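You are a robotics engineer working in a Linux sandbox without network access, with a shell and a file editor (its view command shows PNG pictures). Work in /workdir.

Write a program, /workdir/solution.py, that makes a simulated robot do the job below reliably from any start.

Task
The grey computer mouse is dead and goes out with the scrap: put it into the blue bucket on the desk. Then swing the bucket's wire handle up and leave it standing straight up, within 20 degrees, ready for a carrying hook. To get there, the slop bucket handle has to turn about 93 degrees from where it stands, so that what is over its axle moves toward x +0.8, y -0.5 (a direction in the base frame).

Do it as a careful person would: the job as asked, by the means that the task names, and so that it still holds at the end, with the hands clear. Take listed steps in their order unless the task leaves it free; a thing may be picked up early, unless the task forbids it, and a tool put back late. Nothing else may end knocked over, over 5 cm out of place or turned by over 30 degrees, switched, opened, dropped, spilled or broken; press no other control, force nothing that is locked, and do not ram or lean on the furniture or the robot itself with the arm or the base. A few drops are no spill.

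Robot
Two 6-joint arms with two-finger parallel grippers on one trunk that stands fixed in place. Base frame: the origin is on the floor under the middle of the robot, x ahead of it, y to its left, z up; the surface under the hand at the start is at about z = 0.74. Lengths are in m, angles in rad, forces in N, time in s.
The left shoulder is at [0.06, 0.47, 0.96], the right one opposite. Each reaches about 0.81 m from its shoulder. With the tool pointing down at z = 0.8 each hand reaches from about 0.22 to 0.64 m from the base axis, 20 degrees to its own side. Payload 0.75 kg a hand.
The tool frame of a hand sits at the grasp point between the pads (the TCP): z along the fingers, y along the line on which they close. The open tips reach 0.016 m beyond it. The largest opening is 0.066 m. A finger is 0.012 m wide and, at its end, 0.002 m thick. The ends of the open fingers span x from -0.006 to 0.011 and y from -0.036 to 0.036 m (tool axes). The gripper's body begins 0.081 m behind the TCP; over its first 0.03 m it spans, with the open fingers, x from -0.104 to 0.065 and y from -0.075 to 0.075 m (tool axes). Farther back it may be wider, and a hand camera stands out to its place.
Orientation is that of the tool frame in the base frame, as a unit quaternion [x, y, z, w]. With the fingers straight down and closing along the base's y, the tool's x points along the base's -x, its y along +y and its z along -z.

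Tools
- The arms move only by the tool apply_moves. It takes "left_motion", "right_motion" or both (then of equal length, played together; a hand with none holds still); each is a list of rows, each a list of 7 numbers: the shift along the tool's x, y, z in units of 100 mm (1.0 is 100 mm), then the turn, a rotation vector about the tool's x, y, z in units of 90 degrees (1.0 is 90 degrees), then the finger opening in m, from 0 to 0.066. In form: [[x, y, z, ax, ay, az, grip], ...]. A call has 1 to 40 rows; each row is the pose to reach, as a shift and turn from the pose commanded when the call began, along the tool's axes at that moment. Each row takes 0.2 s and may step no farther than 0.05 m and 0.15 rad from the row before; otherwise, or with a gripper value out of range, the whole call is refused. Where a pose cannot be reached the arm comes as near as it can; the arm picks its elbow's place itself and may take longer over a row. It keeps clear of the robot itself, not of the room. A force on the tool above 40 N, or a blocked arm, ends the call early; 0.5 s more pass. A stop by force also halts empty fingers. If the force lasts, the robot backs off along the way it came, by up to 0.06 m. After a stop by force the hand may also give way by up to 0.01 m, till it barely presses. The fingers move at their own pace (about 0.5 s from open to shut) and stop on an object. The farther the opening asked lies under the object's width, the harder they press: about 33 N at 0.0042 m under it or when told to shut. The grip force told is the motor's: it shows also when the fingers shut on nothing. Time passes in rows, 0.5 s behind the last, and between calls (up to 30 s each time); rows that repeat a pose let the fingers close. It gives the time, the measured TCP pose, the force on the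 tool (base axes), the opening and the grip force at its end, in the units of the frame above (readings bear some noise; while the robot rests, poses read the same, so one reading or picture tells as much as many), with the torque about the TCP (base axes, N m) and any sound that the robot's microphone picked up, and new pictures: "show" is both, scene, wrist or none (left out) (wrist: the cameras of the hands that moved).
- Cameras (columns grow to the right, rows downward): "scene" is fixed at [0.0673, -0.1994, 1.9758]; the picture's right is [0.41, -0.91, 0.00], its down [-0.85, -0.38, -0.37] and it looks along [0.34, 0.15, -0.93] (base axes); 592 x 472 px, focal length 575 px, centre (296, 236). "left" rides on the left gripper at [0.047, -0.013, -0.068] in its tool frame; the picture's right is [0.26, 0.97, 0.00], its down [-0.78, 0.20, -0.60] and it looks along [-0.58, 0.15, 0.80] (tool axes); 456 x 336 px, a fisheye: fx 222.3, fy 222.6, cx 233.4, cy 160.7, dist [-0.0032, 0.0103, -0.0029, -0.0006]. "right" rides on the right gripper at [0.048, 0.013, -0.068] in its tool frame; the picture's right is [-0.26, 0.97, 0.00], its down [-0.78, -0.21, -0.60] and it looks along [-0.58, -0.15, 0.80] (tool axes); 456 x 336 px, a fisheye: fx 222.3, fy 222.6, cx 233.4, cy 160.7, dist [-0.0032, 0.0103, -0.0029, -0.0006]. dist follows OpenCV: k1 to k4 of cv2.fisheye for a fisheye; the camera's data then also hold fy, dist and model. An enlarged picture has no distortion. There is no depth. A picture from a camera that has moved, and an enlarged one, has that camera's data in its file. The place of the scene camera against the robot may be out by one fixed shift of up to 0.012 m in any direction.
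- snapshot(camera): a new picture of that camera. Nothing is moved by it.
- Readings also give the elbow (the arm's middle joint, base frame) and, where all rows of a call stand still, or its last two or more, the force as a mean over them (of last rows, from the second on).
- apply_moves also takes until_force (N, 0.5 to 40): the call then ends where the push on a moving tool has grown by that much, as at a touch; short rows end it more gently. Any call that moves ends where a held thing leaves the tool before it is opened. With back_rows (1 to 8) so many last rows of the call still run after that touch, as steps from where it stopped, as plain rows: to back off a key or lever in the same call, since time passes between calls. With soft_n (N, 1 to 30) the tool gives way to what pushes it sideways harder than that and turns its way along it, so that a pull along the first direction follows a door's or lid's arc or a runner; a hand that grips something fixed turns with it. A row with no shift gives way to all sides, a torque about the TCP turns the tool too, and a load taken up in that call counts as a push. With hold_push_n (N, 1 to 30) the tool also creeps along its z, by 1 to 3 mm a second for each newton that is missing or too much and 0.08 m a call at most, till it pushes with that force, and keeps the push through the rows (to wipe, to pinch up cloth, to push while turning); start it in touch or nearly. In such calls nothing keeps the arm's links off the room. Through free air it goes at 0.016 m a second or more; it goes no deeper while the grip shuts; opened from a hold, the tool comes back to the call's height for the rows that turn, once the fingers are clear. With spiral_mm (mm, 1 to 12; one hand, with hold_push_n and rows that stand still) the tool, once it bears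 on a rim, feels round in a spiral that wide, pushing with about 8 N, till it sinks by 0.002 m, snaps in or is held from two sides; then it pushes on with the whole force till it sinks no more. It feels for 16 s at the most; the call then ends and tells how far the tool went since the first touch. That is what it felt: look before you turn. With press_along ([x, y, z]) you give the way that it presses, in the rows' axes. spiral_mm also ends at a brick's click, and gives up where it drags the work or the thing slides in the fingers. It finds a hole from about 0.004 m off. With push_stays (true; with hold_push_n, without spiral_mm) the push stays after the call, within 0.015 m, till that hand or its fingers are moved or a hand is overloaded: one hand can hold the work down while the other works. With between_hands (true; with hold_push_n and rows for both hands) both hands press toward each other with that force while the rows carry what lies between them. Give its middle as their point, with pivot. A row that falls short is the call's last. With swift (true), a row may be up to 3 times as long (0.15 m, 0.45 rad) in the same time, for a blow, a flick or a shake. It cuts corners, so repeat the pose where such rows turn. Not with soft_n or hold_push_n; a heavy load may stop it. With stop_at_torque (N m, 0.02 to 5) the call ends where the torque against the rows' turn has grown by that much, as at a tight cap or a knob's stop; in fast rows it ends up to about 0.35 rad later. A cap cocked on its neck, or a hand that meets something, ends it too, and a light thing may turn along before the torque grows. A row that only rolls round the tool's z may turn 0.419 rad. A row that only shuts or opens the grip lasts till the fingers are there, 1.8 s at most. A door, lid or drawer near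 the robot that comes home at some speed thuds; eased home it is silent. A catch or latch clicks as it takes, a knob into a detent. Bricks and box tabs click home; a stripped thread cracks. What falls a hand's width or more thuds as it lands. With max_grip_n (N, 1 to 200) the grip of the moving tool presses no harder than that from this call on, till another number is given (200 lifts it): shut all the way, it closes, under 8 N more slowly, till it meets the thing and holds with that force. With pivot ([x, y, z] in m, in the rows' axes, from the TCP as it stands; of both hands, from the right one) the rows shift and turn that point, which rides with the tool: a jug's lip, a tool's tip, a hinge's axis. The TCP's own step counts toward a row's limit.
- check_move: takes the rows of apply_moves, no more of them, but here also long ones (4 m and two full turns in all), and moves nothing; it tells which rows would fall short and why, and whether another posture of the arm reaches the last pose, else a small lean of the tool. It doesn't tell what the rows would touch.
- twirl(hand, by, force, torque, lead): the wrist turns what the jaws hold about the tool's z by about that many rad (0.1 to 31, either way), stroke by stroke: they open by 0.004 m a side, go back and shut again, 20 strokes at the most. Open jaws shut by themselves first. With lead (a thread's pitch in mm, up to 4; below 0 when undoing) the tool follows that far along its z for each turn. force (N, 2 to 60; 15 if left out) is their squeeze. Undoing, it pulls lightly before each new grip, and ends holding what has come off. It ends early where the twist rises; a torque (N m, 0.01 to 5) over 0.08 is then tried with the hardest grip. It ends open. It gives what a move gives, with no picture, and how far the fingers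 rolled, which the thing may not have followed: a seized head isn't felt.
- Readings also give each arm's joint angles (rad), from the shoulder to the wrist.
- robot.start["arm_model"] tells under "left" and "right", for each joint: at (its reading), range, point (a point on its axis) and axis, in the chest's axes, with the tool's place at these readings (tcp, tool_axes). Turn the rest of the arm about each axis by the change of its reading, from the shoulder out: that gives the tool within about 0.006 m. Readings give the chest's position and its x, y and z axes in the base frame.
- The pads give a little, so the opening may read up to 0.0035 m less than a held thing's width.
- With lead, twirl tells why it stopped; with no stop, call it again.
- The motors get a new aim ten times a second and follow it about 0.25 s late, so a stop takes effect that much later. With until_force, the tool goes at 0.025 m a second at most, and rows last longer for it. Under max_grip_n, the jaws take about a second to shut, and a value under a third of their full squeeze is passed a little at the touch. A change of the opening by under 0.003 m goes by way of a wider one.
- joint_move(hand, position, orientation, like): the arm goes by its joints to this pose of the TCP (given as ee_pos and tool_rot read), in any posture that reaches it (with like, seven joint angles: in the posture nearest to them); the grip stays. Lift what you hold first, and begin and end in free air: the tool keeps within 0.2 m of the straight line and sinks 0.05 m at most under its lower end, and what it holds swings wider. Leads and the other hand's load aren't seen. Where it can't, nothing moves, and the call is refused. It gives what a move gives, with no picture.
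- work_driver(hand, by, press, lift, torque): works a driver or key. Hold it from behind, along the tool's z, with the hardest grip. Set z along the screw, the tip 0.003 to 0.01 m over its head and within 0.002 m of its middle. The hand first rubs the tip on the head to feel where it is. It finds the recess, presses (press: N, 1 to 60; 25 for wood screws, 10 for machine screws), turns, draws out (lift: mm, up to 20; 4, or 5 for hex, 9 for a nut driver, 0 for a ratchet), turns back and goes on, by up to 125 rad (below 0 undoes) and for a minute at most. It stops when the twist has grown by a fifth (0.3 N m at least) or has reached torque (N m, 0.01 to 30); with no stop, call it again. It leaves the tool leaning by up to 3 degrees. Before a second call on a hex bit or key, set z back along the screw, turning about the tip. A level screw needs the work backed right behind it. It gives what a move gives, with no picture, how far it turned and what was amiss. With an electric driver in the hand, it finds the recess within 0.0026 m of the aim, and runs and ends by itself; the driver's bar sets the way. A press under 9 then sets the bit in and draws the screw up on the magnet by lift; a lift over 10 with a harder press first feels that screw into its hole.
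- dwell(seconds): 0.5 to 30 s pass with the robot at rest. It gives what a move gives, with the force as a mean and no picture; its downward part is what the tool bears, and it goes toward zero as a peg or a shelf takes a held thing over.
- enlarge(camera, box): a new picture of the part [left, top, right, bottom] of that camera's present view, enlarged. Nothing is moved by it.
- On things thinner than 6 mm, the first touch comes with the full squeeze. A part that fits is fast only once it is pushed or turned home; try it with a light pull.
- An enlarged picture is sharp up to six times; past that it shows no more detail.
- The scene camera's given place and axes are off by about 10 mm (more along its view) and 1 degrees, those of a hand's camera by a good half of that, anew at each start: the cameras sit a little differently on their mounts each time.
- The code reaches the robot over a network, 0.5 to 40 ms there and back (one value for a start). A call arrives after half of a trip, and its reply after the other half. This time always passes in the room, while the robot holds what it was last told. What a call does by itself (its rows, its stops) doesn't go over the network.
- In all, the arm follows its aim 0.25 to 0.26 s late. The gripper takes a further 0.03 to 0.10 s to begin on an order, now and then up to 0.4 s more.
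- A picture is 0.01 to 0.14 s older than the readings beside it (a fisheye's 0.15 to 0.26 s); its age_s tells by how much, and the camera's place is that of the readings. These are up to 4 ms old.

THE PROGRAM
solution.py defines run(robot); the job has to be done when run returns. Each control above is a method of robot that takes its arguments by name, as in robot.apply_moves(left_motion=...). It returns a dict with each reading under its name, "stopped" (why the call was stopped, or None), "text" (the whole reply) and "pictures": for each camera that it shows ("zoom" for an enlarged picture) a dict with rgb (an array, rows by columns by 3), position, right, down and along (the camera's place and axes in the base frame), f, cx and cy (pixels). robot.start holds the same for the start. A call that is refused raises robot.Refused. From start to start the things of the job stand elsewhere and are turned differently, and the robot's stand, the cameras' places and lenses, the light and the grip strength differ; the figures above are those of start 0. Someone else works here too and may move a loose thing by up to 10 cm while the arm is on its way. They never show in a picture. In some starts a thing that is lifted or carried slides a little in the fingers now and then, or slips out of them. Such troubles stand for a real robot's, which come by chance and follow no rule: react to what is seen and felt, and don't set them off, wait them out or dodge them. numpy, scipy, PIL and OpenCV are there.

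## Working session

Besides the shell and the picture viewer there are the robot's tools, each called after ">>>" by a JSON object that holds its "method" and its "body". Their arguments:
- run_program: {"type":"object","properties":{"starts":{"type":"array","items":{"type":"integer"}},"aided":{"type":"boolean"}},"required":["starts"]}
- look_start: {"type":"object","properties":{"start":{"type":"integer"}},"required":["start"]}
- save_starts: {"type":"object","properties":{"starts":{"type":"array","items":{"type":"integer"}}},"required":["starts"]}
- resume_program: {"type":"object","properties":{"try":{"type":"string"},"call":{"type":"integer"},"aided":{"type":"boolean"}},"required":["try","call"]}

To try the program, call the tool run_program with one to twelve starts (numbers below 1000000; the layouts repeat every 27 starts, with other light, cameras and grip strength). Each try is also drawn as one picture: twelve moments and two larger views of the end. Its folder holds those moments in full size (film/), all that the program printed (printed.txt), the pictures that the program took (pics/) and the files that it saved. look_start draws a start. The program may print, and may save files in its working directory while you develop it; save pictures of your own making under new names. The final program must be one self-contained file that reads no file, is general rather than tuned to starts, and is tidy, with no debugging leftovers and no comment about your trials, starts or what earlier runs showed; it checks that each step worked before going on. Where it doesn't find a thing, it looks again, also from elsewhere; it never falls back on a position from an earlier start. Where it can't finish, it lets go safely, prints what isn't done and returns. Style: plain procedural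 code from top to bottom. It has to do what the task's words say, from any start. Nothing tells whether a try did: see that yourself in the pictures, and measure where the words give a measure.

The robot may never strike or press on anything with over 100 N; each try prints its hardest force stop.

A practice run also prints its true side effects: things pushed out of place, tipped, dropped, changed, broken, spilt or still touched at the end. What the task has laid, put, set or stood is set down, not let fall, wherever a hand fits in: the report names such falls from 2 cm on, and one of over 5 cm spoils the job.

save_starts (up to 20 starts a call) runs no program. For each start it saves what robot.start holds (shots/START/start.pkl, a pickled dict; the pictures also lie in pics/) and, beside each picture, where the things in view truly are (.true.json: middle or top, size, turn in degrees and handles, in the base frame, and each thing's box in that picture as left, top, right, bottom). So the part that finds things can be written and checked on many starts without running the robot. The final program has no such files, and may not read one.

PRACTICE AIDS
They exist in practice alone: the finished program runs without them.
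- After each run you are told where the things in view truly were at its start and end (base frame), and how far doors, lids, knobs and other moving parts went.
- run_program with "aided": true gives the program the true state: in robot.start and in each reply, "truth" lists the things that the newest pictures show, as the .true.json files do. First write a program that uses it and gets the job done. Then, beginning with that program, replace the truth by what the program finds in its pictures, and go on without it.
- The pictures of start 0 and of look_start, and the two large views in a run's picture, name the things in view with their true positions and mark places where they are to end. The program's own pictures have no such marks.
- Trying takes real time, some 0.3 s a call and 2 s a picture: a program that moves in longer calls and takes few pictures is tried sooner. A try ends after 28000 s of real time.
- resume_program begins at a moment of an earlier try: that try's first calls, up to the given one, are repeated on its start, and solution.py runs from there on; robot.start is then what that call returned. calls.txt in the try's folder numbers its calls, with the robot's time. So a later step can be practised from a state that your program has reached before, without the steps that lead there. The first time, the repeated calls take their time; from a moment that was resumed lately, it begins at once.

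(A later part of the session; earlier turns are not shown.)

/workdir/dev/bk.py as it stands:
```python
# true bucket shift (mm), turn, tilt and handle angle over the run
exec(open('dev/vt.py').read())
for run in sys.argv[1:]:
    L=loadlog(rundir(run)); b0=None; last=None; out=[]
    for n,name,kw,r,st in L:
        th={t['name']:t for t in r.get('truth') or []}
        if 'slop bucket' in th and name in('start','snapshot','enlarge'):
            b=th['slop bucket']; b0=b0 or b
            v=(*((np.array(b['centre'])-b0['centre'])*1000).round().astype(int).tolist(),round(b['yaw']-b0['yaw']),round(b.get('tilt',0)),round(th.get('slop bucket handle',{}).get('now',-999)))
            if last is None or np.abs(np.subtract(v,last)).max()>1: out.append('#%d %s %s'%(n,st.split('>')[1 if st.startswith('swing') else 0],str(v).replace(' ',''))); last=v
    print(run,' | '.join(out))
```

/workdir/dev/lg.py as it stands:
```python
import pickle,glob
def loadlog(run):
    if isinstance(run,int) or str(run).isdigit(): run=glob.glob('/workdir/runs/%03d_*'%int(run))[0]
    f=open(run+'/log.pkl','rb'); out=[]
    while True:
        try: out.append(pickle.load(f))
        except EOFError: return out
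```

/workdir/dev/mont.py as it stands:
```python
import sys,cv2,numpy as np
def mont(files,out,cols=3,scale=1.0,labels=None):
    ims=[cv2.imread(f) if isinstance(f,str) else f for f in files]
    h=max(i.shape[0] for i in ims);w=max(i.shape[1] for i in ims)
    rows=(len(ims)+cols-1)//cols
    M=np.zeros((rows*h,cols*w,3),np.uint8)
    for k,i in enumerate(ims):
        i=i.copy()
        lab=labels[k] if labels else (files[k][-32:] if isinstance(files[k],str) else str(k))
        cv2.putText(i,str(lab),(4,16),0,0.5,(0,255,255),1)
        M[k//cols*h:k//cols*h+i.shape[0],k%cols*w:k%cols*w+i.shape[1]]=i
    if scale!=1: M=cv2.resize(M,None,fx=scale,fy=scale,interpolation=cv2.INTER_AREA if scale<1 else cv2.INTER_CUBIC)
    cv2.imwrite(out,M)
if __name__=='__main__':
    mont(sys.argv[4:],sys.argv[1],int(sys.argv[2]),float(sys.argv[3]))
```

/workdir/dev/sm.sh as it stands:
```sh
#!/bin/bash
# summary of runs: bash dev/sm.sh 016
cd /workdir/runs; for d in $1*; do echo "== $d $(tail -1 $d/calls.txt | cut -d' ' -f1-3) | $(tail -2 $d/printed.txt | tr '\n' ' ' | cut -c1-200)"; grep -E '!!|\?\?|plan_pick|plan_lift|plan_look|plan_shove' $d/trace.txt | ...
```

>>> {"method": "run_program", "body": {"starts": [115,116,122,107,142,143,149,134], "aided": true}}

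```text
start 115: the program ran to its end; ended at 185 s after 126 calls; force stops 0; side effects: none; picture: runs/027_start115/film.png
truly, at the start (base frame, m): grey mouse middle [0.541, -0.352, 0.762], turned -118.0 degrees; slop bucket middle [0.435, 0.165, 0.872], turned 112.0 degrees; slop bucket handle middle [0.558, 0.215, 0.978], turned to 93.0 degrees (shut 93.0, open -93.0); grey headphones middle [0.52, -0.635, 1.121], turned -90.0 degrees; computer music button middle [0.376, 0.519, 0.788], slid to -0.0 (shut 0.0, open 0.003); computer backup button middle [0.376, 0.561, 0.788], slid to -0.0 (shut 0.0, open 0.003); computer write button middle [0.376, 0.603, 0.788], slid to -0.0 (shut 0.0, open 0.003); blue memory card middle [0.21, 0.46, 0.759], turned -90.0 degrees; memory card rack middle [0.25, 0.46, 0.747], turned -90.0 degrees; computer power button middle [0.376, 0.645, 0.788], slid to -0.0 (shut 0.0, open 0.003); computer middle [0.45, 0.56, 0.785], turned -90.0 degrees
truly, at the end (base frame, m): grey mouse middle [0.458, 0.15, 0.763], turned 83.0 degrees; slop bucket middle [0.431, 0.161, 0.872], turned 113.0 degrees; slop bucket handle middle [0.434, 0.162, 1.118], turned to 1.1 degrees (shut 93.0, open -93.0); grey headphones middle [0.52, -0.635, 1.121], turned -90.0 degrees; computer backup button middle [0.376, 0.561, 0.788], slid to -0.0 (shut 0.0, open 0.003); computer music button middle [0.376, 0.519, 0.788], slid to -0.0 (shut 0.0, open 0.003); blue memory card middle [0.21, 0.46, 0.759], turned -90.0 degrees; red memory card middle [0.23, 0.46, 0.759], turned -90.0 degrees; black memory card middle [0.25, 0.46, 0.759], turned -90.0 degrees; green memory card middle [0.27, 0.46, 0.759], turned -90.0 degrees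; white memory card middle [0.29, 0.46, 0.759], turned -90.0 degrees; memory card rack middle [0.25, 0.46, 0.747], turned -90.0 degrees; computer middle [0.45, 0.56, 0.785], turned -90.0 degrees; mouse mat middle [0.474, -0.25, 0.741], turned 180.0 degrees
truly, parts that move: slop bucket handle turns from 93 (shut) to -93 (open) degrees: 93 at the start, 1.1 to 93 on the way, 1.1 at the end; computer music button slides from 0 (shut) to 3 (open) mm: -0 at the start, -0 to -0 on the way, -0 at the end; computer backup button slides from 0 (shut) to 3 (open) mm: -0 at the start, -0 to -0 on the way, -0 at the end; computer write button slides from 0 (shut) to 3 (open) mm: -0 at the start, -0 to -0 on the way, -0 at the end; computer power button slides from 0 (shut) to 3 (open) mm: -0 at the start, -0 to -0 on the way, -0 at the end; microphone turns from 0 (shut) to 80 (open) degrees: 0 at the start, 0 to 0 on the way, 0 at the end
The mouse lies in the bucket and the handle stands upright.

start 116: the program ran to its end; ended at 201 s after 137 calls; force stops 0; side effects: none; picture: runs/027_start116/film.png
truly, at the start (base frame, m): grey mouse middle [0.553, -0.202, 0.762], turned -118.0 degrees; slop bucket middle [0.483, 0.277, 0.872], turned 81.0 degrees; slop bucket handle middle [0.614, 0.255, 0.978], turned to 93.0 degrees (shut 93.0, open -93.0); grey headphones middle [0.52, -0.485, 1.121], turned -90.0 degrees; computer music button middle [0.376, 0.669, 0.788], slid to -0.0 (shut 0.0, open 0.003); blue memory card middle [0.21, 0.61, 0.759], turned -90.0 degrees; memory card rack middle [0.25, 0.61, 0.747], turned -90.0 degrees; microphone boom middle [0.534, -0.7, 1.456], turned to 0.0 degrees (shut 0.0, open 70.0); computer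 backup button middle [0.376, 0.711, 0.788], slid to -0.0 (shut 0.0, open 0.003)
truly, at the end (base frame, m): grey mouse middle [0.466, 0.367, 0.763], turned 118.0 degrees; slop bucket middle [0.449, 0.359, 0.872], turned 71.0 degrees; slop bucket handle middle [0.454, 0.358, 1.118], turned to 2.1 degrees (shut 93.0, open -93.0); grey headphones middle [0.52, -0.485, 1.121], turned -90.0 degrees; blue memory card middle [0.21, 0.61, 0.759], turned -90.0 degrees; channel one fader middle [0.492, -0.655, 0.802], slid to -0.0 (shut 0.0, open 0.055); memory card rack middle [0.25, 0.61, 0.747], turned -90.0 degrees; computer write button middle [0.376, 0.753, 0.788], slid to -0.0 (shut 0.0, open 0.003); channel one pan knob middle [0.58, -0.655, 0.822], turned to 120.0 degrees (shut 0.0, open 240.0)
truly, parts that move: slop bucket handle turns from 93 (shut) to -93 (open) degrees: 93 at the start, 2.1 to 93 on the way, 2.1 at the end; computer music button slides from 0 (shut) to 3 (open) mm: -0 at the start, -0 to -0 on the way, -0 at the end; microphone boom turns from 0 (shut) to 70 (open) degrees: 0 at the start, 0 to 0 on the way, 0 at the end; computer backup button slides from 0 (shut) to 3 (open) mm: -0 at the start, -0 to -0 on the way, -0 at the end; computer write button slides from 0 (shut) to 3 (open) mm: -0 at the start, -0 to -0 on the way, -0 at the end; channel one pan knob turns from 0 (shut) to 240 (open) degrees: 120 at the start, 120 to 120 on the way, 120 at the end; channel one fader slides from 0 (shut) to 55 (open) mm: -0 at the start, -0 to -0 on the way, -0 at the end
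The mouse lies in the bucket and the handle stands upright.

start 122: the program ran to its end; ended at 186 s after 122 calls; force stops 0; side effects: none; picture: runs/027_start122/film.png
truly, at the start (base frame, m): grey mouse middle [0.486, -0.202, 0.762], turned -118.0 degrees; slop bucket middle [0.441, 0.266, 0.872], turned 39.0 degrees; slop bucket handle middle [0.524, 0.163, 0.978], turned to 93.0 degrees (shut 93.0, open -93.0); grey headphones middle [0.52, -0.485, 1.121], turned -90.0 degrees; blue memory card middle [0.21, 0.61, 0.759], turned -90.0 degrees; memory card rack middle [0.25, 0.61, 0.747], turned -90.0 degrees; microphone boom middle [0.534, -0.7, 1.456], turned to 0.0 degrees (shut 0.0, open 70.0); channel one fader middle [0.492, -0.655, 0.802], slid to -0.0 (shut 0.0, open 0.055)
truly, at the end (base frame, m): grey mouse middle [0.474, 0.274, 0.763], turned 83.0 degrees; slop bucket middle [0.442, 0.271, 0.872], turned 40.0 degrees; slop bucket handle middle [0.444, 0.268, 1.118], turned to 1.4 degrees (shut 93.0, open -93.0); grey headphones middle [0.52, -0.485, 1.121], turned -90.0 degrees; blue memory card middle [0.21, 0.61, 0.759], turned -90.0 degrees; red memory card middle [0.23, 0.61, 0.759], turned -90.0 degrees; black memory card middle [0.25, 0.61, 0.759], turned -90.0 degrees; green memory card middle [0.27, 0.61, 0.759], turned -90.0 degrees; white memory card middle [0.29, 0.61, 0.759], turned -90.0 degrees; memory card rack middle [0.25, 0.61, 0.747], turned -90.0 degrees; computer music button middle [0.376, 0.669, 0.788], slid to -0.0 (shut 0.0, open 0.003); channel one fader middle [0.492, -0.655, 0.802], slid to -0.0 (shut 0.0, open 0.055); computer backup button middle [0.376, 0.711, 0.788], slid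 to -0.0 (shut 0.0, open 0.003); computer write button middle [0.376, 0.753, 0.788], slid to -0.0 (shut 0.0, open 0.003)
truly, parts that move: slop bucket handle turns from 93 (shut) to -93 (open) degrees: 93 at the start, 1.4 to 93 on the way, 1.4 at the end; microphone boom turns from 0 (shut) to 70 (open) degrees: 0 at the start, 0 to 0 on the way, 0 at the end; channel one fader slides from 0 (shut) to 55 (open) mm: -0 at the start, -0 to -0 on the way, -0 at the end; channel two fader slides from 0 (shut) to 55 (open) mm: -0 at the start, -0 to -0 on the way, -0 at the end; channel one pan knob turns from 0 (shut) to 240 (open) degrees: 120 at the start, 120 to 120 on the way, 120 at the end; curved monitor power switch turns from 0 (shut) to 24 (open) degrees: 24 at the start, 24 to 24 on the way, 24 at the end; channel three fader slides from 0 (shut) to 55 (open) mm: 17 at the start, 17 to 17 on the way, 17 at the end; channel one mute key slides from 0 (shut) to 3 (open) mm: -0 at the start, -0 to -0 on the way, -0 at the end
The mouse lies in the bucket and the handle stands upright.

start 107: the program ran to its end; ended at 254 s after 167 calls; force stops 0; side effects: none; picture: runs/027_start107/film.png
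truly, at the start (base frame, m): grey mouse middle [0.554, -0.202, 0.762], turned -118.0 degrees; slop bucket middle [0.432, 0.297, 0.872], turned 91.0 degrees; slop bucket handle middle [0.565, 0.299, 0.978], turned to 93.0 degrees (shut 93.0, open -93.0); grey headphones middle [0.52, -0.485, 1.121], turned -90.0 degrees; channel one fader middle [0.492, -0.655, 0.802], slid to -0.0 (shut 0.0, open 0.055)
truly, at the end (base frame, m): grey mouse middle [0.432, 0.276, 0.763], turned 70.0 degrees; slop bucket middle [0.416, 0.284, 0.872], turned 94.0 degrees; slop bucket handle middle [0.421, 0.285, 1.118], turned to 2.1 degrees (shut 93.0, open -93.0); grey headphones middle [0.52, -0.485, 1.121], turned -90.0 degrees; blue memory card middle [0.21, 0.61, 0.759], turned -90.0 degrees; red memory card middle [0.23, 0.61, 0.759], turned -90.0 degrees; black memory card middle [0.25, 0.61, 0.759], turned -90.0 degrees; green memory card middle [0.27, 0.61, 0.759], turned -90.0 degrees; white memory card middle [0.29, 0.61, 0.759], turned -90.0 degrees; channel one fader middle [0.492, -0.655, 0.802], slid to -0.0 (shut 0.0, open 0.055); memory card rack middle [0.25, 0.61, 0.747], turned -90.0 degrees; computer music button middle [0.376, 0.669, 0.788], slid to -0.0 (shut 0.0, open 0.003); computer backup button middle [0.376, 0.711, 0.788], slid to -0.0 (shut 0.0, open 0.003); computer write button middle [0.376, 0.753, 0.788], slid to -0.0 (shut 0.0, open 0.003); channel one pan knob middle [0.58, -0.655, 0.822], turned to 120.0 degrees (shut 0.0, open 240.0)
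truly, parts that move: slop bucket handle turns from 93 (shut) to -93 (open) degrees: 93 at the start, 2.1 to 93 on the way, 2.1 at the end; channel one fader slides from 0 (shut) to 55 (open) mm: -0 at the start, -0 to -0 on the way, -0 at the end; computer music button slides from 0 (shut) to 3 (open) mm: -0 at the start, -0 to -0 on the way, -0 at the end; computer backup button slides from 0 (shut) to 3 (open) mm: -0 at the start, -0 to -0 on the way, -0 at the end; computer write button slides from 0 (shut) to 3 (open) mm: -0 at the start, -0 to -0 on the way, -0 at the end; channel two fader slides from 0 (shut) to 55 (open) mm: -0 at the start, -0 to -0 on the way, -0 at the end; channel three fader slides from 0 (shut) to 55 (open) mm: 17 at the start, 17 to 17 on the way, 17 at the end; computer power button slides from 0 (shut) to 3 (open) mm: -0 at the start, -0 to -0 on the way, -0 at the end
The mouse lies in the bucket and the handle stands upright.

start 142: the program ran to its end; ended at 300 s after 218 calls; force stops 0; side effects: none; picture: runs/027_start142/film.png
truly, at the start (base frame, m): grey mouse middle [0.541, -0.352, 0.762], turned -118.0 degrees; slop bucket middle [0.435, 0.165, 0.872], turned 112.0 degrees; slop bucket handle middle [0.558, 0.215, 0.978], turned to 93.0 degrees (shut 93.0, open -93.0); grey headphones middle [0.52, -0.635, 1.121], turned -90.0 degrees; computer music button middle [0.376, 0.519, 0.788], slid to -0.0 (shut 0.0, open 0.003); computer backup button middle [0.376, 0.561, 0.788], slid to -0.0 (shut 0.0, open 0.003); white memory card middle [0.29, 0.46, 0.759], turned -90.0 degrees; green memory card middle [0.27, 0.46, 0.759], turned -90.0 degrees; computer write button middle [0.376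, 0.603, 0.788], slid to -0.0 (shut 0.0, open 0.003); black memory card middle [0.25, 0.46, 0.759], turned -90.0 degrees; red memory card middle [0.23, 0.46, 0.759], turned -90.0 degrees; blue memory card middle [0.21, 0.46, 0.759], turned -90.0 degrees; memory card rack middle [0.25, 0.46, 0.747], turned -90.0 degrees; computer middle [0.45, 0.56, 0.785], turned -90.0 degrees
truly, at the end (base frame, m): grey mouse middle [0.459, 0.156, 0.763], turned 74.0 degrees; slop bucket middle [0.435, 0.162, 0.872], turned 111.0 degrees; slop bucket handle middle [0.439, 0.164, 1.118], turned to 1.9 degrees (shut 93.0, open -93.0); grey headphones middle [0.52, -0.635, 1.121], turned -90.0 degrees; computer backup button middle [0.376, 0.561, 0.788], slid to -0.0 (shut 0.0, open 0.003); computer music button middle [0.376, 0.519, 0.788], slid to -0.0 (shut 0.0, open 0.003); computer write button middle [0.376, 0.603, 0.788], slid to -0.0 (shut 0.0, open 0.003); blue memory card middle [0.21, 0.46, 0.759], turned -90.0 degrees; red memory card middle [0.23, 0.46, 0.759], turned -90.0 degrees; black memory card middle [0.25, 0.46, 0.759], turned -90.0 degrees; computer power button middle [0.376, 0.645, 0.788], slid to -0.0 (shut 0.0, open 0.003); green memory card middle [0.27, 0.46, 0.759], turned -90.0 degrees; white memory card middle [0.29, 0.46, 0.759], turned -90.0 degrees; memory card rack middle [0.25, 0.46, 0.747], turned -90.0 degrees; computer middle [0.45, 0.56, 0.785], turned -90.0 degrees; mouse mat middle [0.474, -0.25, 0.741], turned -180.0 degrees
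truly, parts that move: slop bucket handle turns from 93 (shut) to -93 (open) degrees: 93 at the start, 1.9 to 93 on the way, 1.9 at the end; computer music button slides from 0 (shut) to 3 (open) mm: -0 at the start, -0 to -0 on the way, -0 at the end; computer backup button slides from 0 (shut) to 3 (open) mm: -0 at the start, -0 to -0 on the way, -0 at the end; computer write button slides from 0 (shut) to 3 (open) mm: -0 at the start, -0 to -0 on the way, -0 at the end; microphone turns from 0 (shut) to 80 (open) degrees: 0 at the start, 0 to 0 on the way, 0 at the end; curved monitor power switch turns from 0 (shut) to 24 (open) degrees: 24 at the start, 24 to 24 on the way, 24 at the end; computer power button slides from 0 (shut) to 3 (open) mm: -0 at the start, -0 to -0 on the way, -0 at the end
The mouse lies in the bucket and the handle stands upright.

start 143: the program ran to its end; ended at 276 s after 186 calls; force stops 0; side effects: none; picture: runs/027_start143/film.png
truly, at the start (base frame, m): grey mouse middle [0.553, -0.202, 0.762], turned -118.0 degrees; slop bucket middle [0.483, 0.277, 0.872], turned 81.0 degrees; slop bucket handle middle [0.614, 0.255, 0.978], turned to 93.0 degrees (shut 93.0, open -93.0); grey headphones middle [0.52, -0.485, 1.121], turned -90.0 degrees; computer music button middle [0.376, 0.669, 0.788], slid to -0.0 (shut 0.0, open 0.003); red memory card middle [0.23, 0.61, 0.759], turned -90.0 degrees; inkjet scanner output flap middle [0.573, -0.302, 1.446], turned to -0.0 degrees (shut 0.0, open 62.0); blue memory card middle [0.21, 0.61, 0.759], turned -90.0 degrees; memory card rack middle [0.25, 0.61, 0.747], turned -90.0 degrees; computer backup button middle [0.376, 0.711, 0.788], slid to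 -0.0 (shut 0.0, open 0.003)
truly, at the end (base frame, m): grey mouse middle [0.476, 0.264, 0.763], turned 59.0 degrees; slop bucket middle [0.46, 0.258, 0.872], turned 88.0 degrees; slop bucket handle middle [0.46, 0.258, 1.118], turned to -0.3 degrees (shut 93.0, open -93.0); grey headphones middle [0.52, -0.485, 1.121], turned -90.0 degrees; blue memory card middle [0.21, 0.61, 0.759], turned -90.0 degrees; red memory card middle [0.23, 0.61, 0.759], turned -90.0 degrees; black memory card middle [0.25, 0.61, 0.759], turned -90.0 degrees; green memory card middle [0.27, 0.61, 0.759], turned -90.0 degrees; white memory card middle [0.29, 0.61, 0.759], turned -90.0 degrees; channel one fader middle [0.492, -0.655, 0.802], slid to -0.0 (shut 0.0, open 0.055); memory card rack middle [0.25, 0.61, 0.747], turned -90.0 degrees; computer music button middle [0.376, 0.669, 0.788], slid to -0.0 (shut 0.0, open 0.003); computer backup button middle [0.376, 0.711, 0.788], slid to -0.0 (shut 0.0, open 0.003); channel one pan knob middle [0.58, -0.655, 0.822], turned to 120.0 degrees (shut 0.0, open 240.0)
truly, parts that move: slop bucket handle turns from 93 (shut) to -93 (open) degrees: 93 at the start, -0.3 to 93 on the way, -0.3 at the end; computer music button slides from 0 (shut) to 3 (open) mm: -0 at the start, -0 to -0 on the way, -0 at the end; inkjet scanner output flap turns from 0 (shut) to 62 (open) degrees: -0 at the start, -0 to -0 on the way, -0 at the end; computer backup button slides from 0 (shut) to 3 (open) mm: -0 at the start, -0 to -0 on the way, -0 at the end; computer write button slides from 0 (shut) to 3 (open) mm: -0 at the start, -0 to -0 on the way, -0 at the end; channel one pan knob turns from 0 (shut) to 240 (open) degrees: 120 at the start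, 120 to 120 on the way, 120 at the end; curved monitor power switch turns from 0 (shut) to 24 (open) degrees: 24 at the start, 24 to 24 on the way, 24 at the end; channel one fader slides from 0 (shut) to 55 (open) mm: -0 at the start, -0 to -0 on the way, -0 at the end
The mouse lies in the bucket and the handle stands upright.

start 149: the program ran to its end; ended at 189 s after 125 calls; force stops 0; side effects: none; picture: runs/027_start149/film.png
truly, at the start (base frame, m): grey mouse middle [0.486, -0.202, 0.762], turned -118.0 degrees; slop bucket middle [0.441, 0.266, 0.872], turned 39.0 degrees; slop bucket handle middle [0.524, 0.163, 0.978], turned to 93.0 degrees (shut 93.0, open -93.0); grey headphones middle [0.52, -0.485, 1.121], turned -90.0 degrees; white memory card middle [0.29, 0.61, 0.759], turned -90.0 degrees; black memory card middle [0.25, 0.61, 0.759], turned -90.0 degrees; red memory card middle [0.23, 0.61, 0.759], turned -90.0 degrees; inkjet scanner output flap middle [0.573, -0.302, 1.446], turned to -0.0 degrees (shut 0.0, open 62.0); blue memory card middle [0.21, 0.61, 0.759], turned -90.0 degrees; memory card rack middle [0.25, 0.61, 0.747], turned -90.0 degrees; microphone boom middle [0.534, -0.7, 1.456], turned to 0.0 degrees (shut 0.0, open 70.0)
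truly, at the end (base frame, m): grey mouse middle [0.462, 0.261, 0.763], turned 73.0 degrees; slop bucket middle [0.442, 0.272, 0.872], turned 40.0 degrees; slop bucket handle middle [0.444, 0.269, 1.118], turned to 1.3 degrees (shut 93.0, open -93.0); grey headphones middle [0.52, -0.485, 1.121], turned -90.0 degrees; blue memory card middle [0.21, 0.61, 0.759], turned -90.0 degrees; red memory card middle [0.23, 0.61, 0.759], turned -90.0 degrees; black memory card middle [0.25, 0.61, 0.759], turned -90.0 degrees; green memory card middle [0.27, 0.61, 0.759], turned -90.0 degrees; white memory card middle [0.29, 0.61, 0.759], turned -90.0 degrees; memory card rack middle [0.25, 0.61, 0.747], turned -90.0 degrees; computer music button middle [0.376, 0.669, 0.788], slid to -0.0 (shut 0.0, open 0.003); channel one fader middle [0.492, -0.655, 0.802], slid to -0.0 (shut 0.0, open 0.055); computer backup button middle [0.376, 0.711, 0.788], slid to -0.0 (shut 0.0, open 0.003); computer write button middle [0.376, 0.753, 0.788], slid to -0.0 (shut 0.0, open 0.003)
truly, parts that move: slop bucket handle turns from 93 (shut) to -93 (open) degrees: 93 at the start, 1.3 to 93 on the way, 1.3 at the end; inkjet scanner output flap turns from 0 (shut) to 62 (open) degrees: -0 at the start, -0 to -0 on the way, -0 at the end; microphone boom turns from 0 (shut) to 70 (open) degrees: 0 at the start, 0 to 0 on the way, 0 at the end; channel two fader slides from 0 (shut) to 55 (open) mm: -0 at the start, -0 to -0 on the way, -0 at the end; curved monitor power switch turns from 0 (shut) to 24 (open) degrees: 24 at the start, 24 to 24 on the way, 24 at the end; channel one fader slides from 0 (shut) to 55 (open) mm: -0 at the start, -0 to -0 on the way, -0 at the end; channel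 three fader slides from 0 (shut) to 55 (open) mm: 17 at the start, 17 to 17 on the way, 17 at the end; computer music button slides from 0 (shut) to 3 (open) mm: -0 at the start, -0 to -0 on the way, -0 at the end
The mouse lies in the bucket and the handle stands upright.

start 134: the program ran to its end; ended at 306 s after 194 calls; force stops 0; side effects: none; picture: runs/027_start134/film.png
truly, at the start (base frame, m): grey mouse middle [0.554, -0.202, 0.762], turned -118.0 degrees; slop bucket middle [0.432, 0.297, 0.872], turned 91.0 degrees; slop bucket handle middle [0.565, 0.299, 0.978], turned to 93.0 degrees (shut 93.0, open -93.0); microphone middle [0.396, -0.52, 1.338], turned to 0.0 degrees (shut 0.0, open 80.0); grey headphones middle [0.52, -0.485, 1.121], turned -90.0 degrees; inkjet scanner scan button middle [0.619, -0.427, 1.442], slid to -0.0 (shut 0.0, open 0.003); inkjet scanner output flap middle [0.573, -0.302, 1.446], turned to -0.0 degrees (shut 0.0, open 62.0); inkjet scanner power button middle [0.619, -0.407, 1.442], slid to -0.0 (shut 0.0, open 0.003)
truly, at the end (base frame, m): grey mouse middle [0.446, 0.288, 0.763], turned 88.0 degrees; slop bucket middle [0.424, 0.291, 0.872], turned 92.0 degrees; slop bucket handle middle [0.429, 0.291, 1.118], turned to 2.0 degrees (shut 93.0, open -93.0); grey headphones middle [0.52, -0.485, 1.121], turned -90.0 degrees; microphone middle [0.396, -0.52, 1.338], turned to 0.0 degrees (shut 0.0, open 80.0); blue memory card middle [0.21, 0.61, 0.759], turned -90.0 degrees; red memory card middle [0.23, 0.61, 0.759], turned -90.0 degrees; black memory card middle [0.25, 0.61, 0.759], turned -90.0 degrees; green memory card middle [0.27, 0.61, 0.759], turned -90.0 degrees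; white memory card middle [0.29, 0.61, 0.759], turned -90.0 degrees; channel one fader middle [0.492, -0.655, 0.802], slid to -0.0 (shut 0.0, open 0.055); memory card rack middle [0.25, 0.61, 0.747], turned -90.0 degrees; computer music button middle [0.376, 0.669, 0.788], slid to -0.0 (shut 0.0, open 0.003); channel two fader middle [0.492, -0.685, 0.802], slid to -0.0 (shut 0.0, open 0.055); computer backup button middle [0.376, 0.711, 0.788], slid to -0.0 (shut 0.0, open 0.003); channel three fader middle [0.508, -0.715, 0.805], slid to 0.017 (shut 0.0, open 0.055)
truly, parts that move: slop bucket handle turns from 93 (shut) to -93 (open) degrees: 93 at the start, 2 to 93 on the way, 2 at the end; microphone turns from 0 (shut) to 80 (open) degrees: 0 at the start, 0 to 0 on the way, 0 at the end; inkjet scanner scan button slides from 0 (shut) to 3 (open) mm: -0 at the start, -0 to -0 on the way, -0 at the end; inkjet scanner output flap turns from 0 (shut) to 62 (open) degrees: -0 at the start, -0 to -0 on the way, -0 at the end; inkjet scanner power button slides from 0 (shut) to 3 (open) mm: -0 at the start, -0 to -0 on the way, -0 at the end; channel one pan knob turns from 0 (shut) to 240 (open) degrees: 120 at the start, 120 to 120 on the way, 120 at the end; channel one fader slides from 0 (shut) to 55 (open) mm: -0 at the start, -0 to -0 on the way, -0 at the end; channel two fader slides from 0 (shut) to 55 (open) mm: -0 at the start, -0 to -0 on the way, -0 at the end
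The mouse lies in the bucket and the handle stands upright.
```

```bash
cd /workdir && for s in 115 116 122 107 142 143 149 134; do python3 dev/bk.py 27.$s; done; bash dev/sm.sh 027 | grep -v "handle ?? MISS" | cut -c1-190
```

```text
27.115 #0  (0,0,0,0,0,93) | #110 scoop (-3,-3,0,1,0,75) | #113 sweep (-4,-4,0,1,0,45) | #116 sweep (-4,-4,0,1,0,14) | #119 true_up (-4,-4,0,1,0,1)
27.116 #0  (0,0,0,0,0,93) | #42 move_mouse (-29,74,0,-10,0,93) | #121 scoop (-31,79,1,-9,0,71) | #124 sweep (-34,82,0,-10,0,42) | #127 sweep (-34,82,0,-10,0,17) | #130 true_up (-34,82,0,-10,0,2)
27.122 #0  (0,0,0,0,0,93) | #106 scoop (1,2,0,0,0,70) | #109 sweep (1,5,0,1,0,41) | #112 sweep (1,5,0,1,0,12) | #115 true_up (1,5,0,1,0,1)
27.107 #0  (0,0,0,0,0,93) | #106 scoop (-2,-2,0,0,0,67) | #109 survey (-2,0,0,1,0,93) | #130 scoop (-6,-5,0,2,0,68) | #133 survey (-6,-5,0,2,0,93) | #151 scoop (-14,-11,0,2,0,70) | #154 sweep (-16,-13,0,3,0,41) | #157 sweep (-16,-13,0,3,0,14) | #160 true_up (-16,-13,0,3,0,2)
27.142 #0  (0,0,0,0,0,93) | #202 scoop (0,0,0,0,0,73) | #205 sweep (0,-3,0,-1,0,44) | #208 sweep (0,-3,0,-1,0,14) | #211 true_up (0,-3,0,-1,0,2)
27.143 #0  (0,0,0,0,0,93) | #131 scoop (-5,-4,3,2,2,67) | #134 sweep (-9,-11,0,2,0,93) | #161 scoop (-13,-15,3,3,2,61) | #164 sweep (-22,-19,0,7,0,36) | #167 sweep (-23,-19,0,7,0,21) | #172 true_up (-23,-19,0,7,0,5) | #177 true_up (-23,-19,0,7,0,0)
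27.149 #0  (0,0,0,0,0,93) | #109 scoop (-1,2,0,0,0,72) | #112 sweep (1,6,0,1,0,42) | #115 sweep (1,6,0,1,0,13) | #118 true_up (1,6,0,1,0,1)
27.134 #0  (0,0,0,0,0,93) | #157 scoop (-4,-4,0,1,0,72) | #160 survey (-4,-3,0,1,0,93) | #178 scoop (-7,-6,0,1,0,67) | #181 sweep (-8,-6,0,1,0,40) | #184 sweep (-8,-6,0,1,0,12) | #187 true_up (-8,-6,0,1,0,2)
== 027_start107 167 253.6 s | The mouse lies in the bucket and the handle stands upright. 
 plan_pick right tilt -46 side -0.4 room 0.014 [ 0.334 -0.123] from [ 0.558 -0.213 -0.502]
 plan_pick left tilt 21 side -0.6 room 0.034 None from [ 0.341 -0.121 1.919]
 plan_lift 0.000 left [44 27 46 -1] 1.9s
 plan_lift 0.001 left [44 27 45 -2] 1.5s
 plan_lift 0.004 left [33 51 39 2] 1.7s
== 027_start115 126 185.0 s | The mouse lies in the bucket and the handle stands upright. 
 plan_pick right tilt -42 side -0.6 room 0.022 [ 0.413 -0.156] from [ 0.551 -0.349 -0.484]
 plan_pick left tilt 40 side -0.1 room 0.026 None from [ 0.415 -0.159 2.244]
 plan_lift 0.010 left [27 30 38 2] 2.3s
== 027_start116 137 201.3 s | The mouse lies in the bucket and the handle stands upright. 
 plan_pick right tilt -46 side -0.7 room 0.013 [ 0.347 -0.096] from [ 0.558 -0.195 -0.503]
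 plan_pick left tilt 14 side -1.0 room 0.034 None from [ 0.348 -0.094 1.973]
 ?? travel failed left [-1.092 0.724 1.215 -0.023 0.957 0.088]
 plan_pick left tilt 12 side -0.5 room 0.034 None from [ 0.349 -0.09 1.982]
 s34 left bucket ?? MISS [0.29, 0.29, 0.29, 0.29, 'n34/117'] [ 0.449 0.351 -0.316] err [-0.005 -0. 0.016] 0.1s
 plan_lift -0.007 left [-36 51 -51 182] 0.9s
== 027_start122 122 185.5 s | The mouse lies in the bucket and the handle stands upright. 
 plan_pick right tilt -16 side -0.0 room 0.034 [ 0.404 -0.051] from [ 0.495 -0.201 -0.49 ]
 plan_pick left tilt 10 side -0.4 room 0.034 None from [ 0.408 -0.049 2.229]
 s27 left bucket ?? MISS [0.22, 0.22, 0.22, 0.01, 'n37/117'] [ 0.445 0.265 -0.901] err [ 0.004 -0.001 -0.011] 0.1s
 plan_lift 0.005 left [-31 40 -46 188] 1.5s
== 027_start134 194 306.2 s | The mouse lies in the bucket and the handle stands upright. 
 plan_pick right tilt -46 side -0.6 room 0.009 [ 0.364 -0.083] from [ 0.565 -0.187 -0.494]
#26 40.2 move_mouse>set_down>travel>follow r 40 [ 0.531 -0.194 0.802] F [1 0 2] w 0.0 !! stopped in row 9 (right hand): the held thing left the tool
 ?? travel failed right [0.66 0.723 1.591 1.008 1.016 1.036]
 plan_pick right tilt -41 side -0.3 room 0.024 [ 0.321 -0.117] from [ 0.533 -0.186 -0.506]
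#50 79.8 move_mouse>set_down>travel>follow r 40 [ 0.5 -0.164 0.819] F [-12 -11 2] w 0.0 !! stopped in row 13 (right hand): the held thing left the tool
 ?? travel failed right [0.717 0.509 1.983 1.23 0.675 1.033]
 plan_pick right tilt -15 side -0.7 room -0.004 [ 0.397 -0.053] from [ 0.514 -0.159 -1.144]
 plan_shove ('right', array([ 0.854, 0.033, 0.394, 0.062, -0.608, 0.217]))
 plan_pick right tilt 8 side -1.0 room 0.023 [ 0.375 -0.074] from [ 0.489 -0.144 -1.651]
 plan_pick left tilt 12 side -0.5 room 0.034 None from [ 0.377 -0.069 2.392]
 plan_lift 0.001 left [44 26 45 -1] 1.8s
 plan_lift 0.004 left [34 49 38 1] 2.0s
== 027_start142 218 299.7 s | The mouse lies in the bucket and the handle stands upright. 
 plan_pick right tilt -41 side -0.9 room 0.023 [ 0.388 -0.165] from [ 0.53 -0.364 -0.482]
 plan_pick left tilt 40 side -0.1 room 0.027 None from [ 0.39 -0.169 2.232]
#68 101.1 move_mouse>lay_in_bucket>over_bucket>hoist>follow l 11 [ 0.42 -0.136 0.896] F [ 1 -4 5] w 0.0001 !! stopped in row 9 (left hand): the held thing left the tool
 plan_pick left tilt 40 side -1.0 room 0.026 None from [ 0.39 -0.157 2.434]
#117 162.5 move_mouse>lay_in_bucket>over_bucket>hoist>follow l 11 [ 0.437 -0.1 0.902] F [ 9 -14 2] w 0.0002 !! stopped in row 11 (left hand): the held thing left the tool
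 plan_pick left tilt 28 side -0.5 room 0.021 None from [ 0.406 -0.119 2.355]
 plan_lift 0.014 left [13 43 55 -6] 2.5s
== 027_start143 186 276.3 s | The mouse lies in the bucket and the handle stands upright. 
 plan_pick right tilt -46 side -0.0 room 0.009 [ 0.387 -0.056] from [ 0.544 -0.167 -0.49 ]
 plan_pick left tilt 9 side -0.4 room 0.034 None from [ 0.393 -0.053 2.111]
 plan_lift -0.016 right [-62 6 -30 178] 1.5s
 plan_lift -0.021 left [64 49 49 -3] 1.3s
 plan_lift -0.016 left [60 52 43 -2] 1.4s
== 027_start149 125 189.4 s | The mouse lies in the bucket and the handle stands upright. 
 plan_pick right tilt -15 side -0.3 room 0.034 [ 0.384 -0.075] from [ 0.482 -0.209 -0.5 ]
 plan_pick left tilt 15 side -0.5 room 0.034 None from [ 0.389 -0.076 2.116]
 plan_lift 0.005 left [-27 40 -49 189] 1.4s
```

```bash
cd /workdir && for s in 107 134 143; do echo "=== $s"; sed -n '/plan_lift/,$p' runs/027_start$s/trace.txt | grep -v "^      dq" | grep -v "bucket ok" | cut -c1-170 | head -44; done
```

```text
=== 107
   plan_lift 0.000 left [44 27 46 -1] 1.9s
#92 144.3 swing_handle>scoop>travel>follow  l 16 [0.366 0.504 1.106] F [-10  -5  -8] w 0.0661 
#95 149.8 swing_handle>scoop>travel>follow  l 19 [0.513 0.481 1.033] F [-15  -7   0] w 0.0661 
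   s37 left handle ok [0.42, 0.41, 'n61/124'] [-0.094] err [-0.041] 0.1s
#100 154.6 swing_handle>scoop>glide  l 9 [0.531 0.415 1.015] F [15  6 -3] w 0.0661 
   s39 left handle ok [0.51, 0.51, 0.42, 'n80/124'] [-0.088] err [-0.035] 0.1s
#103 157.2 swing_handle>scoop>glide  l 4 [0.528 0.415 1.017] F [12  2 -4] w 0.0661 
#104 159.7 swing_handle>scoop>glide  l 10 [0.523 0.413 1.072] F [10  4 -5] w 0.0661 
   s41 left handle ok [0.42, 0.41, 0.4, 0.39, 'n56/124'] [-0.268] err [-0.667] 0.2s
#107 162.9 swing_handle>scoop>back_off><genexpr>>glide  l 7 [0.515 0.47  1.089] F [-14  -7  -2] w 0.0661 
#110 171.1 survey>park>travel>follow  l 32 [0.224 0.543 1.143] F [6 1 9] w 0.0661 
   s44 scene handle ok [0.59, 0.59, 'n70/124'] [-0.077] err [-0.025] 0.1s
   plan_lift 0.001 left [44 27 45 -2] 1.5s
#113 178.5 swing_handle>scoop>travel>follow  l 16 [0.367 0.506 1.117] F [-10  -3  -5] w 0.0661 
#116 183.5 swing_handle>scoop>travel>follow  l 16 [0.488 0.488 1.061] F [-15  -7  -3] w 0.0661 
#119 186.7 swing_handle>scoop>travel>follow  l 7 [0.517 0.487 1.042] F [-12  -6   0] w 0.0661 
   s49 left handle ok [0.49, 0.49, 'n83/124'] [-0.085] err [-0.032] 0.1s
#124 191.6 swing_handle>scoop>glide  l 10 [0.525 0.413 1.015] F [13  6 -3] w 0.0661 
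   s51 left handle ok [0.63, 0.61, 0.45, 'n61/124'] [-0.082] err [-0.029] 0.1s
#127 194.2 swing_handle>scoop>glide  l 4 [0.524 0.413 1.017] F [ 7  0 -4] w 0.0661 
#128 196.7 swing_handle>scoop>glide  l 10 [0.518 0.41  1.07 ] F [ 2  1 -8] w 0.0661 
   s53 left handle ok [0.42, 0.4, 0.39, 0.39, 'n56/124'] [-0.219] err [-0.599] 0.2s
#131 199.9 swing_handle>scoop>back_off><genexpr>>glide  l 7 [0.512 0.466 1.09 ] F [-15  -7  -3] w 0.0661 
#134 208.1 survey>park>travel>follow  l 32 [0.224 0.544 1.143] F [5 5 8] w 0.0661 
   s56 scene handle ok [0.52, 0.52, 'n69/124'] [-0.102] err [-0.05] 0.1s
   plan_lift 0.004 left [33 51 39  2] 1.7s
#137 215.7 swing_handle>scoop>travel>follow  l 16 [0.396 0.497 1.121] F [-12  -3  -8] w 0.0661 
#140 220.5 swing_handle>scoop>travel>follow  l 15 [0.526 0.44  1.054] F [-17  -4  -3] w 0.0661 
   s60 left handle ok [0.63, 0.62, 'n61/124'] [-0.086] err [-0.034] 0.1s
#145 225.5 swing_handle>scoop>glide  l 10 [0.527 0.375 1.007] F [3 2 6] w 0.0661 
   s62 left handle ok [0.47, 0.47, 0.45, 'n46/124'] [-0.082] err [-0.029] 0.1s
#148 228.0 swing_handle>scoop>glide  l 4 [0.526 0.375 1.006] F [-14  -2  -2] w 0.0661 
#149 230.8 swing_handle>scoop>glide  l 11 [0.518 0.375 1.067] F [ 2  2 -7] w 0.0661 
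   s64 left handle ok [0.59, 0.59, 0.58, 0.43, 'n72/122'] [0.35] err [0.004] 0.2s
#152 235.0 swing_handle>sweep>glide  l 12 [0.471 0.374 1.108] F [16  3  1] w 0.0661 
   s66 left handle ok [0.59, 0.58, 0.58, 0.15, 'n52/120'] [0.871] err [0.01] 0.1s
#155 238.8 swing_handle>sweep>glide  l 10 [0.416 0.369 1.118] F [13  3  3] w 0.0661 
   s68 left handle ok [0.44, 0.43, 0.1, 0.08, 'n34/116'] [1.334] err [0.004] 0.1s
#158 242.2 swing_handle>true_up>glide  l 8 [0.39  0.364 1.115] F [14  3  5] w 0.0661 
   s70 left handle ok [0.39, 0.39, 0.13, 0.13, 'n33/112'] [1.545] err [0.011] 0.2s
#161 245.2 swing_handle>glide  l 6 [0.421 0.363 1.114] F [-13  -2  -5] w 0.0661 
#162 247.2 swing_handle>back_off><genexpr>>glide  l 7 [0.419 0.402 1.16 ] F [-13  -4  -9] w 0.0661 
#165 252.6 survey>park>travel>follow  l 18 [0.226 0.543 1.142] F [6 1 9] w 0.0661 
   s73 scene handle ok [0.71, 0.71, 'n111/124'] [1.534] err [-0.] 0.1s
=== 134
   plan_lift 0.001 left [44 26 45 -1] 1.8s
#143 231.6 swing_handle>scoop>travel>follow  l 16 [0.366 0.511 1.108] F [-10  -5  -7] w 0.0659 
#146 237.2 swing_handle>scoop>travel>follow  l 19 [0.512 0.487 1.036] F [-14  -7  -1] w 0.0659 
   s60 left handle ok [0.6, 0.6, 'n81/124'] [-0.058] err [-0.005] 0.1s
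#151 242.3 swing_handle>scoop>glide  l 10 [0.528 0.415 1.017] F [13  6 -2] w 0.0659 
   s62 left handle ok [0.52, 0.52, 0.45, 'n88/124'] [-0.067] err [-0.015] 0.1s
#154 244.9 swing_handle>scoop>glide  l 4 [0.529 0.415 1.016] F [-14  -3   0] w 0.0659 
#155 247.5 swing_handle>scoop>glide  l 10 [0.524 0.414 1.064] F [ 2  1 -8] w 0.0659 
   s64 left handle ok [0.42, 0.4, 0.4, 0.4, 'n62/124'] [-0.109] err [-0.421] 0.2s
#158 250.8 swing_handle>scoop>back_off><genexpr>>glide  l 7 [0.518 0.47  1.084] F [-13  -8  -2] w 0.0659 
#161 259.0 survey>park>travel>follow  l 32 [0.225 0.546 1.145] F [2 5 7] w 0.0659 
   s67 scene handle ?? MISS [0.32, 0.23, 'n30/124'] [-0.052] err [0.] 0.1s
   s68 scene handle ?? MISS [0.32, 0.3, 0.28, 0.28, 'n30/124'] [-0.052] err [0.] 0.2s
   plan_lift 0.004 left [34 49 38  1] 2.0s
#164 267.5 swing_handle>scoop>travel>follow  l 16 [0.398 0.501 1.122] F [-9 -2 -5] w 0.0659 
#167 272.3 swing_handle>scoop>travel>follow  l 15 [0.526 0.447 1.053] F [-16  -4  -4] w 0.0659 
   s72 left handle ok [0.48, 0.47, 'n62/124'] [-0.054] err [-0.002] 0.1s
#172 277.5 swing_handle>scoop>glide  l 10 [0.53  0.379 1.007] F [4 2 4] w 0.0659 
   s74 left handle ok [0.59, 0.57, 0.57, 'n55/124'] [-0.052] err [-0.] 0.1s
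#175 280.1 swing_handle>scoop>glide  l 4 [0.528 0.381 1.006] F [ 4 -1  3] w 0.0659 
#176 282.9 swing_handle>scoop>glide  l 11 [0.522 0.378 1.069] F [ 0  1 -7] w 0.0659 
   s76 left handle ok [0.64, 0.63, 0.63, 0.62, 'n82/122'] [0.395] err [0.001] 0.2s
#179 287.3 swing_handle>sweep>glide  l 12 [0.478 0.38  1.107] F [14  3 -1] w 0.0659 
   s78 left handle ok [0.65, 0.64, 0.2, 0.13, 'n62/120'] [0.873] err [0.002] 0.2s
#182 290.9 swing_handle>sweep>glide  l 9 [0.422 0.375 1.118] F [15  4  4] w 0.0659 
   s80 left handle ok [0.48, 0.48, 0.23, 0.1, 'n37/114'] [1.356] err [-0.] 0.2s
#185 294.4 swing_handle>true_up>glide  l 8 [0.401 0.373 1.115] F [14  4  4] w 0.0659 
   s82 left handle ok [0.48, 0.47, 0.18, 0.14, 'n36/112'] [1.534] err [-0.002] 0.2s
#188 297.5 swing_handle>glide  l 6 [0.43  0.374 1.115] F [-14  -2  -8] w 0.0659 
#189 299.5 swing_handle>back_off><genexpr>>glide  l 7 [0.429 0.416 1.157] F [-12  -5  -9] w 0.0659 
#192 305.1 survey>park>travel>follow  l 19 [0.225 0.546 1.144] F [5 4 8] w 0.0659 
   s85 scene handle ok [0.76, 0.76, 'n106/124'] [1.542] err [0.006] 0.1s
=== 143
   plan_lift -0.016 right [-62   6 -30 178] 1.5s
#88 144.5 swing_handle>scoop>travel>follow  r 40 [0.464 0.029 1.093] F [-14 -15  -1] w 0.0654 
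#89 145.5 swing_handle>scoop>travel>follow  r 2 [0.465 0.033 1.087] F [-15 -14  -1] w 0.0654 
#92 148.8 swing_handle>scoop>travel>follow  r 7 [0.481 0.058 0.996] F [-1 -2  4] w 0.0654 
   s39 right handle ?? MISS [0.32, 0.32, 'n37/124'] [-0.098] err [-0.046] 0.1s
   s40 right handle ?? MISS [0.35, 0.34, 0.33, 0.32, 'n37/124'] [-0.098] err [-0.046] 0.1s
   s42 scene handle ?? MISS [0.35, 0.32, 'n46/124'] [-0.097] err [-0.045] 0.1s
   s43 scene handle ok [0.49, 0.48, 0.48, 0.39, 'n61/124'] [-0.104] err [-0.052] 0.2s
#99 155.8 swing_handle>scoop>glide  r 11 [0.525 0.134 0.991] F [-21 -22   4] w 0.0654 
#100 157.2 swing_handle>scoop>glide  r 4 [0.523 0.134 1.002] F [24 23 -8] w 0.0654 
#101 158.5 swing_handle>scoop>glide  r 4 [0.523 0.134 0.998] F [-4 -6  4] w 0.0654 
   s45 right handle ?? MISS [0.34, 0.34, 0.22, 'n32/124'] [-0.104] err [-0.052] 0.1s
   s46 right handle ?? MISS [0.35, 0.34, 0.32, 0.31, 'n33/124'] [-0.104] err [-0.052] 0.1s
   s48 scene handle ?? MISS [0.19, 0.18, 0.17, 'n28/124'] [-0.103] err [-0.051] 0.1s
   s49 scene handle ?? MISS [0.26, 0.25, 0.2, 0.19, 'n41/124'] [-0.103] err [-0.051] 0.1s
#106 163.3 swing_handle>scoop>back_off><genexpr>>glide  r 7 [0.51  0.075 1.002] F [18 17 -6] w 0.0654 
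#109 173.2 survey>park>travel>follow  r 40 [ 0.239 -0.474  1.045] F [9 2 8] w 0.0654 
#110 173.9 survey>park>travel>follow  r 1 [ 0.239 -0.474  1.044] F [9 2 9] w 0.0654 
   s52 scene handle ok [0.49, 0.49, 'n61/124'] [-0.092] err [-0.04] 0.1s
   plan_lift -0.021 left [64 49 49 -3] 1.3s
#113 181.0 swing_handle>scoop>travel>follow  l 15 [0.371 0.498 1.087] F [-10  -4  -5] w 0.0663 
#116 186.4 swing_handle>scoop>travel>follow  l 18 [0.5   0.449 1.021] F [-12  -3   0] w 0.0663 
   s56 left handle ?? MISS [0.31, 0.3, 'n49/124'] [-0.092] err [-0.04] 0.1s
   s57 left handle ?? MISS [0.32, 0.32, 0.31, 0.3, 'n43/124'] [-0.092] err [-0.04] 0.1s
   s59 scene handle ok [0.48, 0.48, 'n61/124'] [-0.108] err [-0.056] 0.1s
#123 192.9 swing_handle>scoop>glide  l 10 [0.528 0.378 0.98 ] F [-14   0   0] w 0.0663 
   s61 left handle ?? MISS [0.3, 0.21, 0.15, 'n35/124'] [-0.108] err [-0.056] 0.1s
   s62 left handle ?? MISS [0.24, 0.2, 0.19, 0.19, 'n38/124'] [-0.108] err [-0.056] 0.2s
   s64 scene handle ok [0.49, 0.48, 0.48, 'n61/124'] [-0.114] err [-0.062] 0.1s
#128 197.0 swing_handle>scoop>glide  l 4 [0.531 0.377 0.982] F [-15  -2  -1] w 0.0663 
#129 199.8 swing_handle>scoop>glide  l 11 [0.528 0.376 1.036] F [  0   0 -10] w 0.0663 
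   s66 left handle ok [0.58, 0.58, 0.58, 0.58, 'n88/124'] [0.407] err [-0.001] 0.1s
#132 205.6 swing_handle>sweep>glide  l 20 [0.49  0.384 1.049] F [-2 -2 -8] w 0.0663 
   s68 left handle ?? MISS [0.28, 0.27, 0.2, 0.09, 'n91/124'] [0.407] err [0.46] 0.1s
   s69 left handle ?? MISS [0.31, 0.1, 0.0, 0.0, 'n93/124'] [0.407] err [0.46] 0.2s
   s71 scene handle ok [0.58, 0.36, 0.25, 0.25, 'n63/124'] [-0.098] err [-0.046] 0.2s
#137 210.5 swing_handle>back_off><genexpr>>glide  l 7 [0.494 0.444 1.045] F [-16  -8   1] w 0.0663 
#140 217.7 survey>park>travel>follow  l 27 [0.216 0.561 1.142] F [ 6  3 11] w 0.0663 
   s74 scene handle ok [0.59, 0.59, 'n62/124'] [-0.091] err [-0.039] 0.1s
   plan_lift -0.016 left [60 52 43 -2] 1.4s
#143 225.4 swing_handle>scoop>travel>follow  l 17 [0.395 0.485 1.086] F [-12  -3  -8] w 0.0663 
#146 230.2 swing_handle>scoop>travel>follow  l 15 [0.503 0.424 1.025] F [-15  -2  -2] w 0.0663 
   s78 left handle ?? MISS [0.27, 0.26, 'n33/124'] [-0.09] err [-0.038] 0.1s
   s79 left handle ?? MISS [0.27, 0.24, 0.21, 0.21, 'n39/124'] [-0.09] err [-0.038] 0.1s
```

```bash
cd /workdir && cat dev/vt.py
```

```text
import sys,time,pickle; sys.path.insert(0,'/workdir/dev')
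from ortho import load
from mont import mont
from lg import loadlog
from scipy.optimize import least_squares
for f in ('10_head','20_room','22_looks','24_belief','26_clear','28_plan'): exec(open(f'/workdir/dev/parts/{f}.py').read())
np.set_printoptions(precision=4,suppress=True,linewidth=220)
def wrap(a): return (a+np.pi)%(2*np.pi)-np.pi
def upd(w,r):
    if 'left_ee_pos' not in r: return
    for h in HANDS: w.setdefault(h,{}).update(read=np.delete(np.array(r[h+'_joint angles']),2)*JOINT_SIGN[h],width=r[h+'_grip_width'])
def mk(d,th=None):
    w=dict(state=np.zeros(ENDS[-1]),cover=np.diag(np.concatenate(list(DOUBT.values()))**2),holder=None); upd(w,d)
    w['scene camera']=camera_pose(d['pictures']['scene'])
    for h in HANDS: w[h+' camera']=chain(inverse(tool_pose(h,w[h]['read'])),camera_pose(d['pictures'][h]))
    if th: settruth(w,th)
    return w
def truthvals(th):
    b=th['slop bucket']; m=th['grey mouse']; a=np.radians(m['yaw']+90)
    return {'desk':np.array(th['grey headphones']['centre'][:2])-[0.52,-0.685],'bucket':np.r_[b['centre'][:2],np.radians(b['yaw']-90)],'handle':[np.radians(90-th['slop bucket handle']['now'])],
     'mouse':np.r_[np.r_[m['centre'][:2],m['foot_top_z'][0]]+turn(2,a)@(PINCH+[0,0.0045,0]),a,0,0]}
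def settruth(w,th):
    for k,v in truthvals(th).items(): w['state'][SLOT[k]]=v
def draw(pic,edgesl,size=440,pad=25,box=None,mask=False):
    at=np.vstack([e['at'] for e in edgesl]); c=(at.max(0)+at.min(0))/2; h=(at.max(0)-at.min(0)).max()/2+pad
    if box: c,h=np.array(box[:2]),box[2]
    s=size/2/h; src=np.ascontiguousarray(pic['rgb'][...,::-1]); src=(255*(src/255)**0.7).astype(np.uint8)
    if mask: src[~pic['clear'],2]=120
    im=cv2.warpAffine(src,np.array([[s,0,size/2-s*c[0]],[0,s,size/2-s*c[1]]]),(size,size),flags=cv2.INTER_CUBIC)
    for e in edgesl:
        ok=e['weight']*np.exp(-0.25*(e['off']/e['blur'])**2) if 'off' in e else np.ones(len(e['at']))
        for p,o in zip((e['at']-c)*s+size/2,ok): cv2.circle(im,(int(round(p[0])),int(round(p[1]))),1,(0,255,0) if o>0.4 else (0,0,255),-1)
    return im
import glob
for f in ('30_motion','40_sight','50_job'): exec(open(f'/workdir/dev/parts/{f}.py').read())
def rundir(run): return glob.glob('/workdir/runs/%03d_start%s'%(int(str(run).split('.')[0]),(str(run).split('.')+['*'])[1]))[0]
def spots(run):
    f=open(rundir(run)+'/spots.pkl','rb'); out={}
    while True:
        try: s=pickle.load(f); out[s['k']]=s
        except EOFError: return out
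def picof(log,s):
    for n,name,kw,r,st in log[::-1]:
        if n<=s['n'] and name in('snapshot','enlarge'): return prepared(s['world'],s['camera'],list(r['pictures'].values())[0])
def show(run,ks,out='dev/m1.png',cols=4,full=False,mask=False):
    S=spots(run); L=loadlog(rundir(run)); ims=[];lab=[]
    for k in ks:
        s=S[k]; pic=picof(L,s); h,w=pic['rgb'].shape[:2]; e=[f[2] for f in s['found'][:1] if len(f[2]['at'])]
        ims.append(draw(pic,e or [dict(at=np.zeros((1,2)))],box=(w/2,h/2,w/2) if full or not e else None,mask=mask)); lab.append('s%d %s %s'%(k,s['thing'],['%.2f'%f[0] for f in s['found'][:1]]))
    mont(ims,out,cols,1,lab)
def show2(items,out='dev/m1.png',cols=4,full=False,mask=False,dots=True):
    ims=[];lab=[]
    for run,ks in items:
        S=spots(run); L=loadlog(rundir(run))
        for k in ks:
            s=S[k]; pic=picof(L,s); h,w=pic['rgb'].shape[:2]; e=[f[2] for f in s['found'][:1] if len(f[2]['at'])]
            ims.append(draw(pic,e or [dict(at=np.zeros((1,2)))],box=(w/2,h/2,w/2) if full or not e else None,mask=mask)); lab.append('%s s%d %s %s'%(run,k,s['thing'],['%.2f'%f[0] for f in s['found'][:1]]))
    mont(ims,out,cols,1,lab)
```

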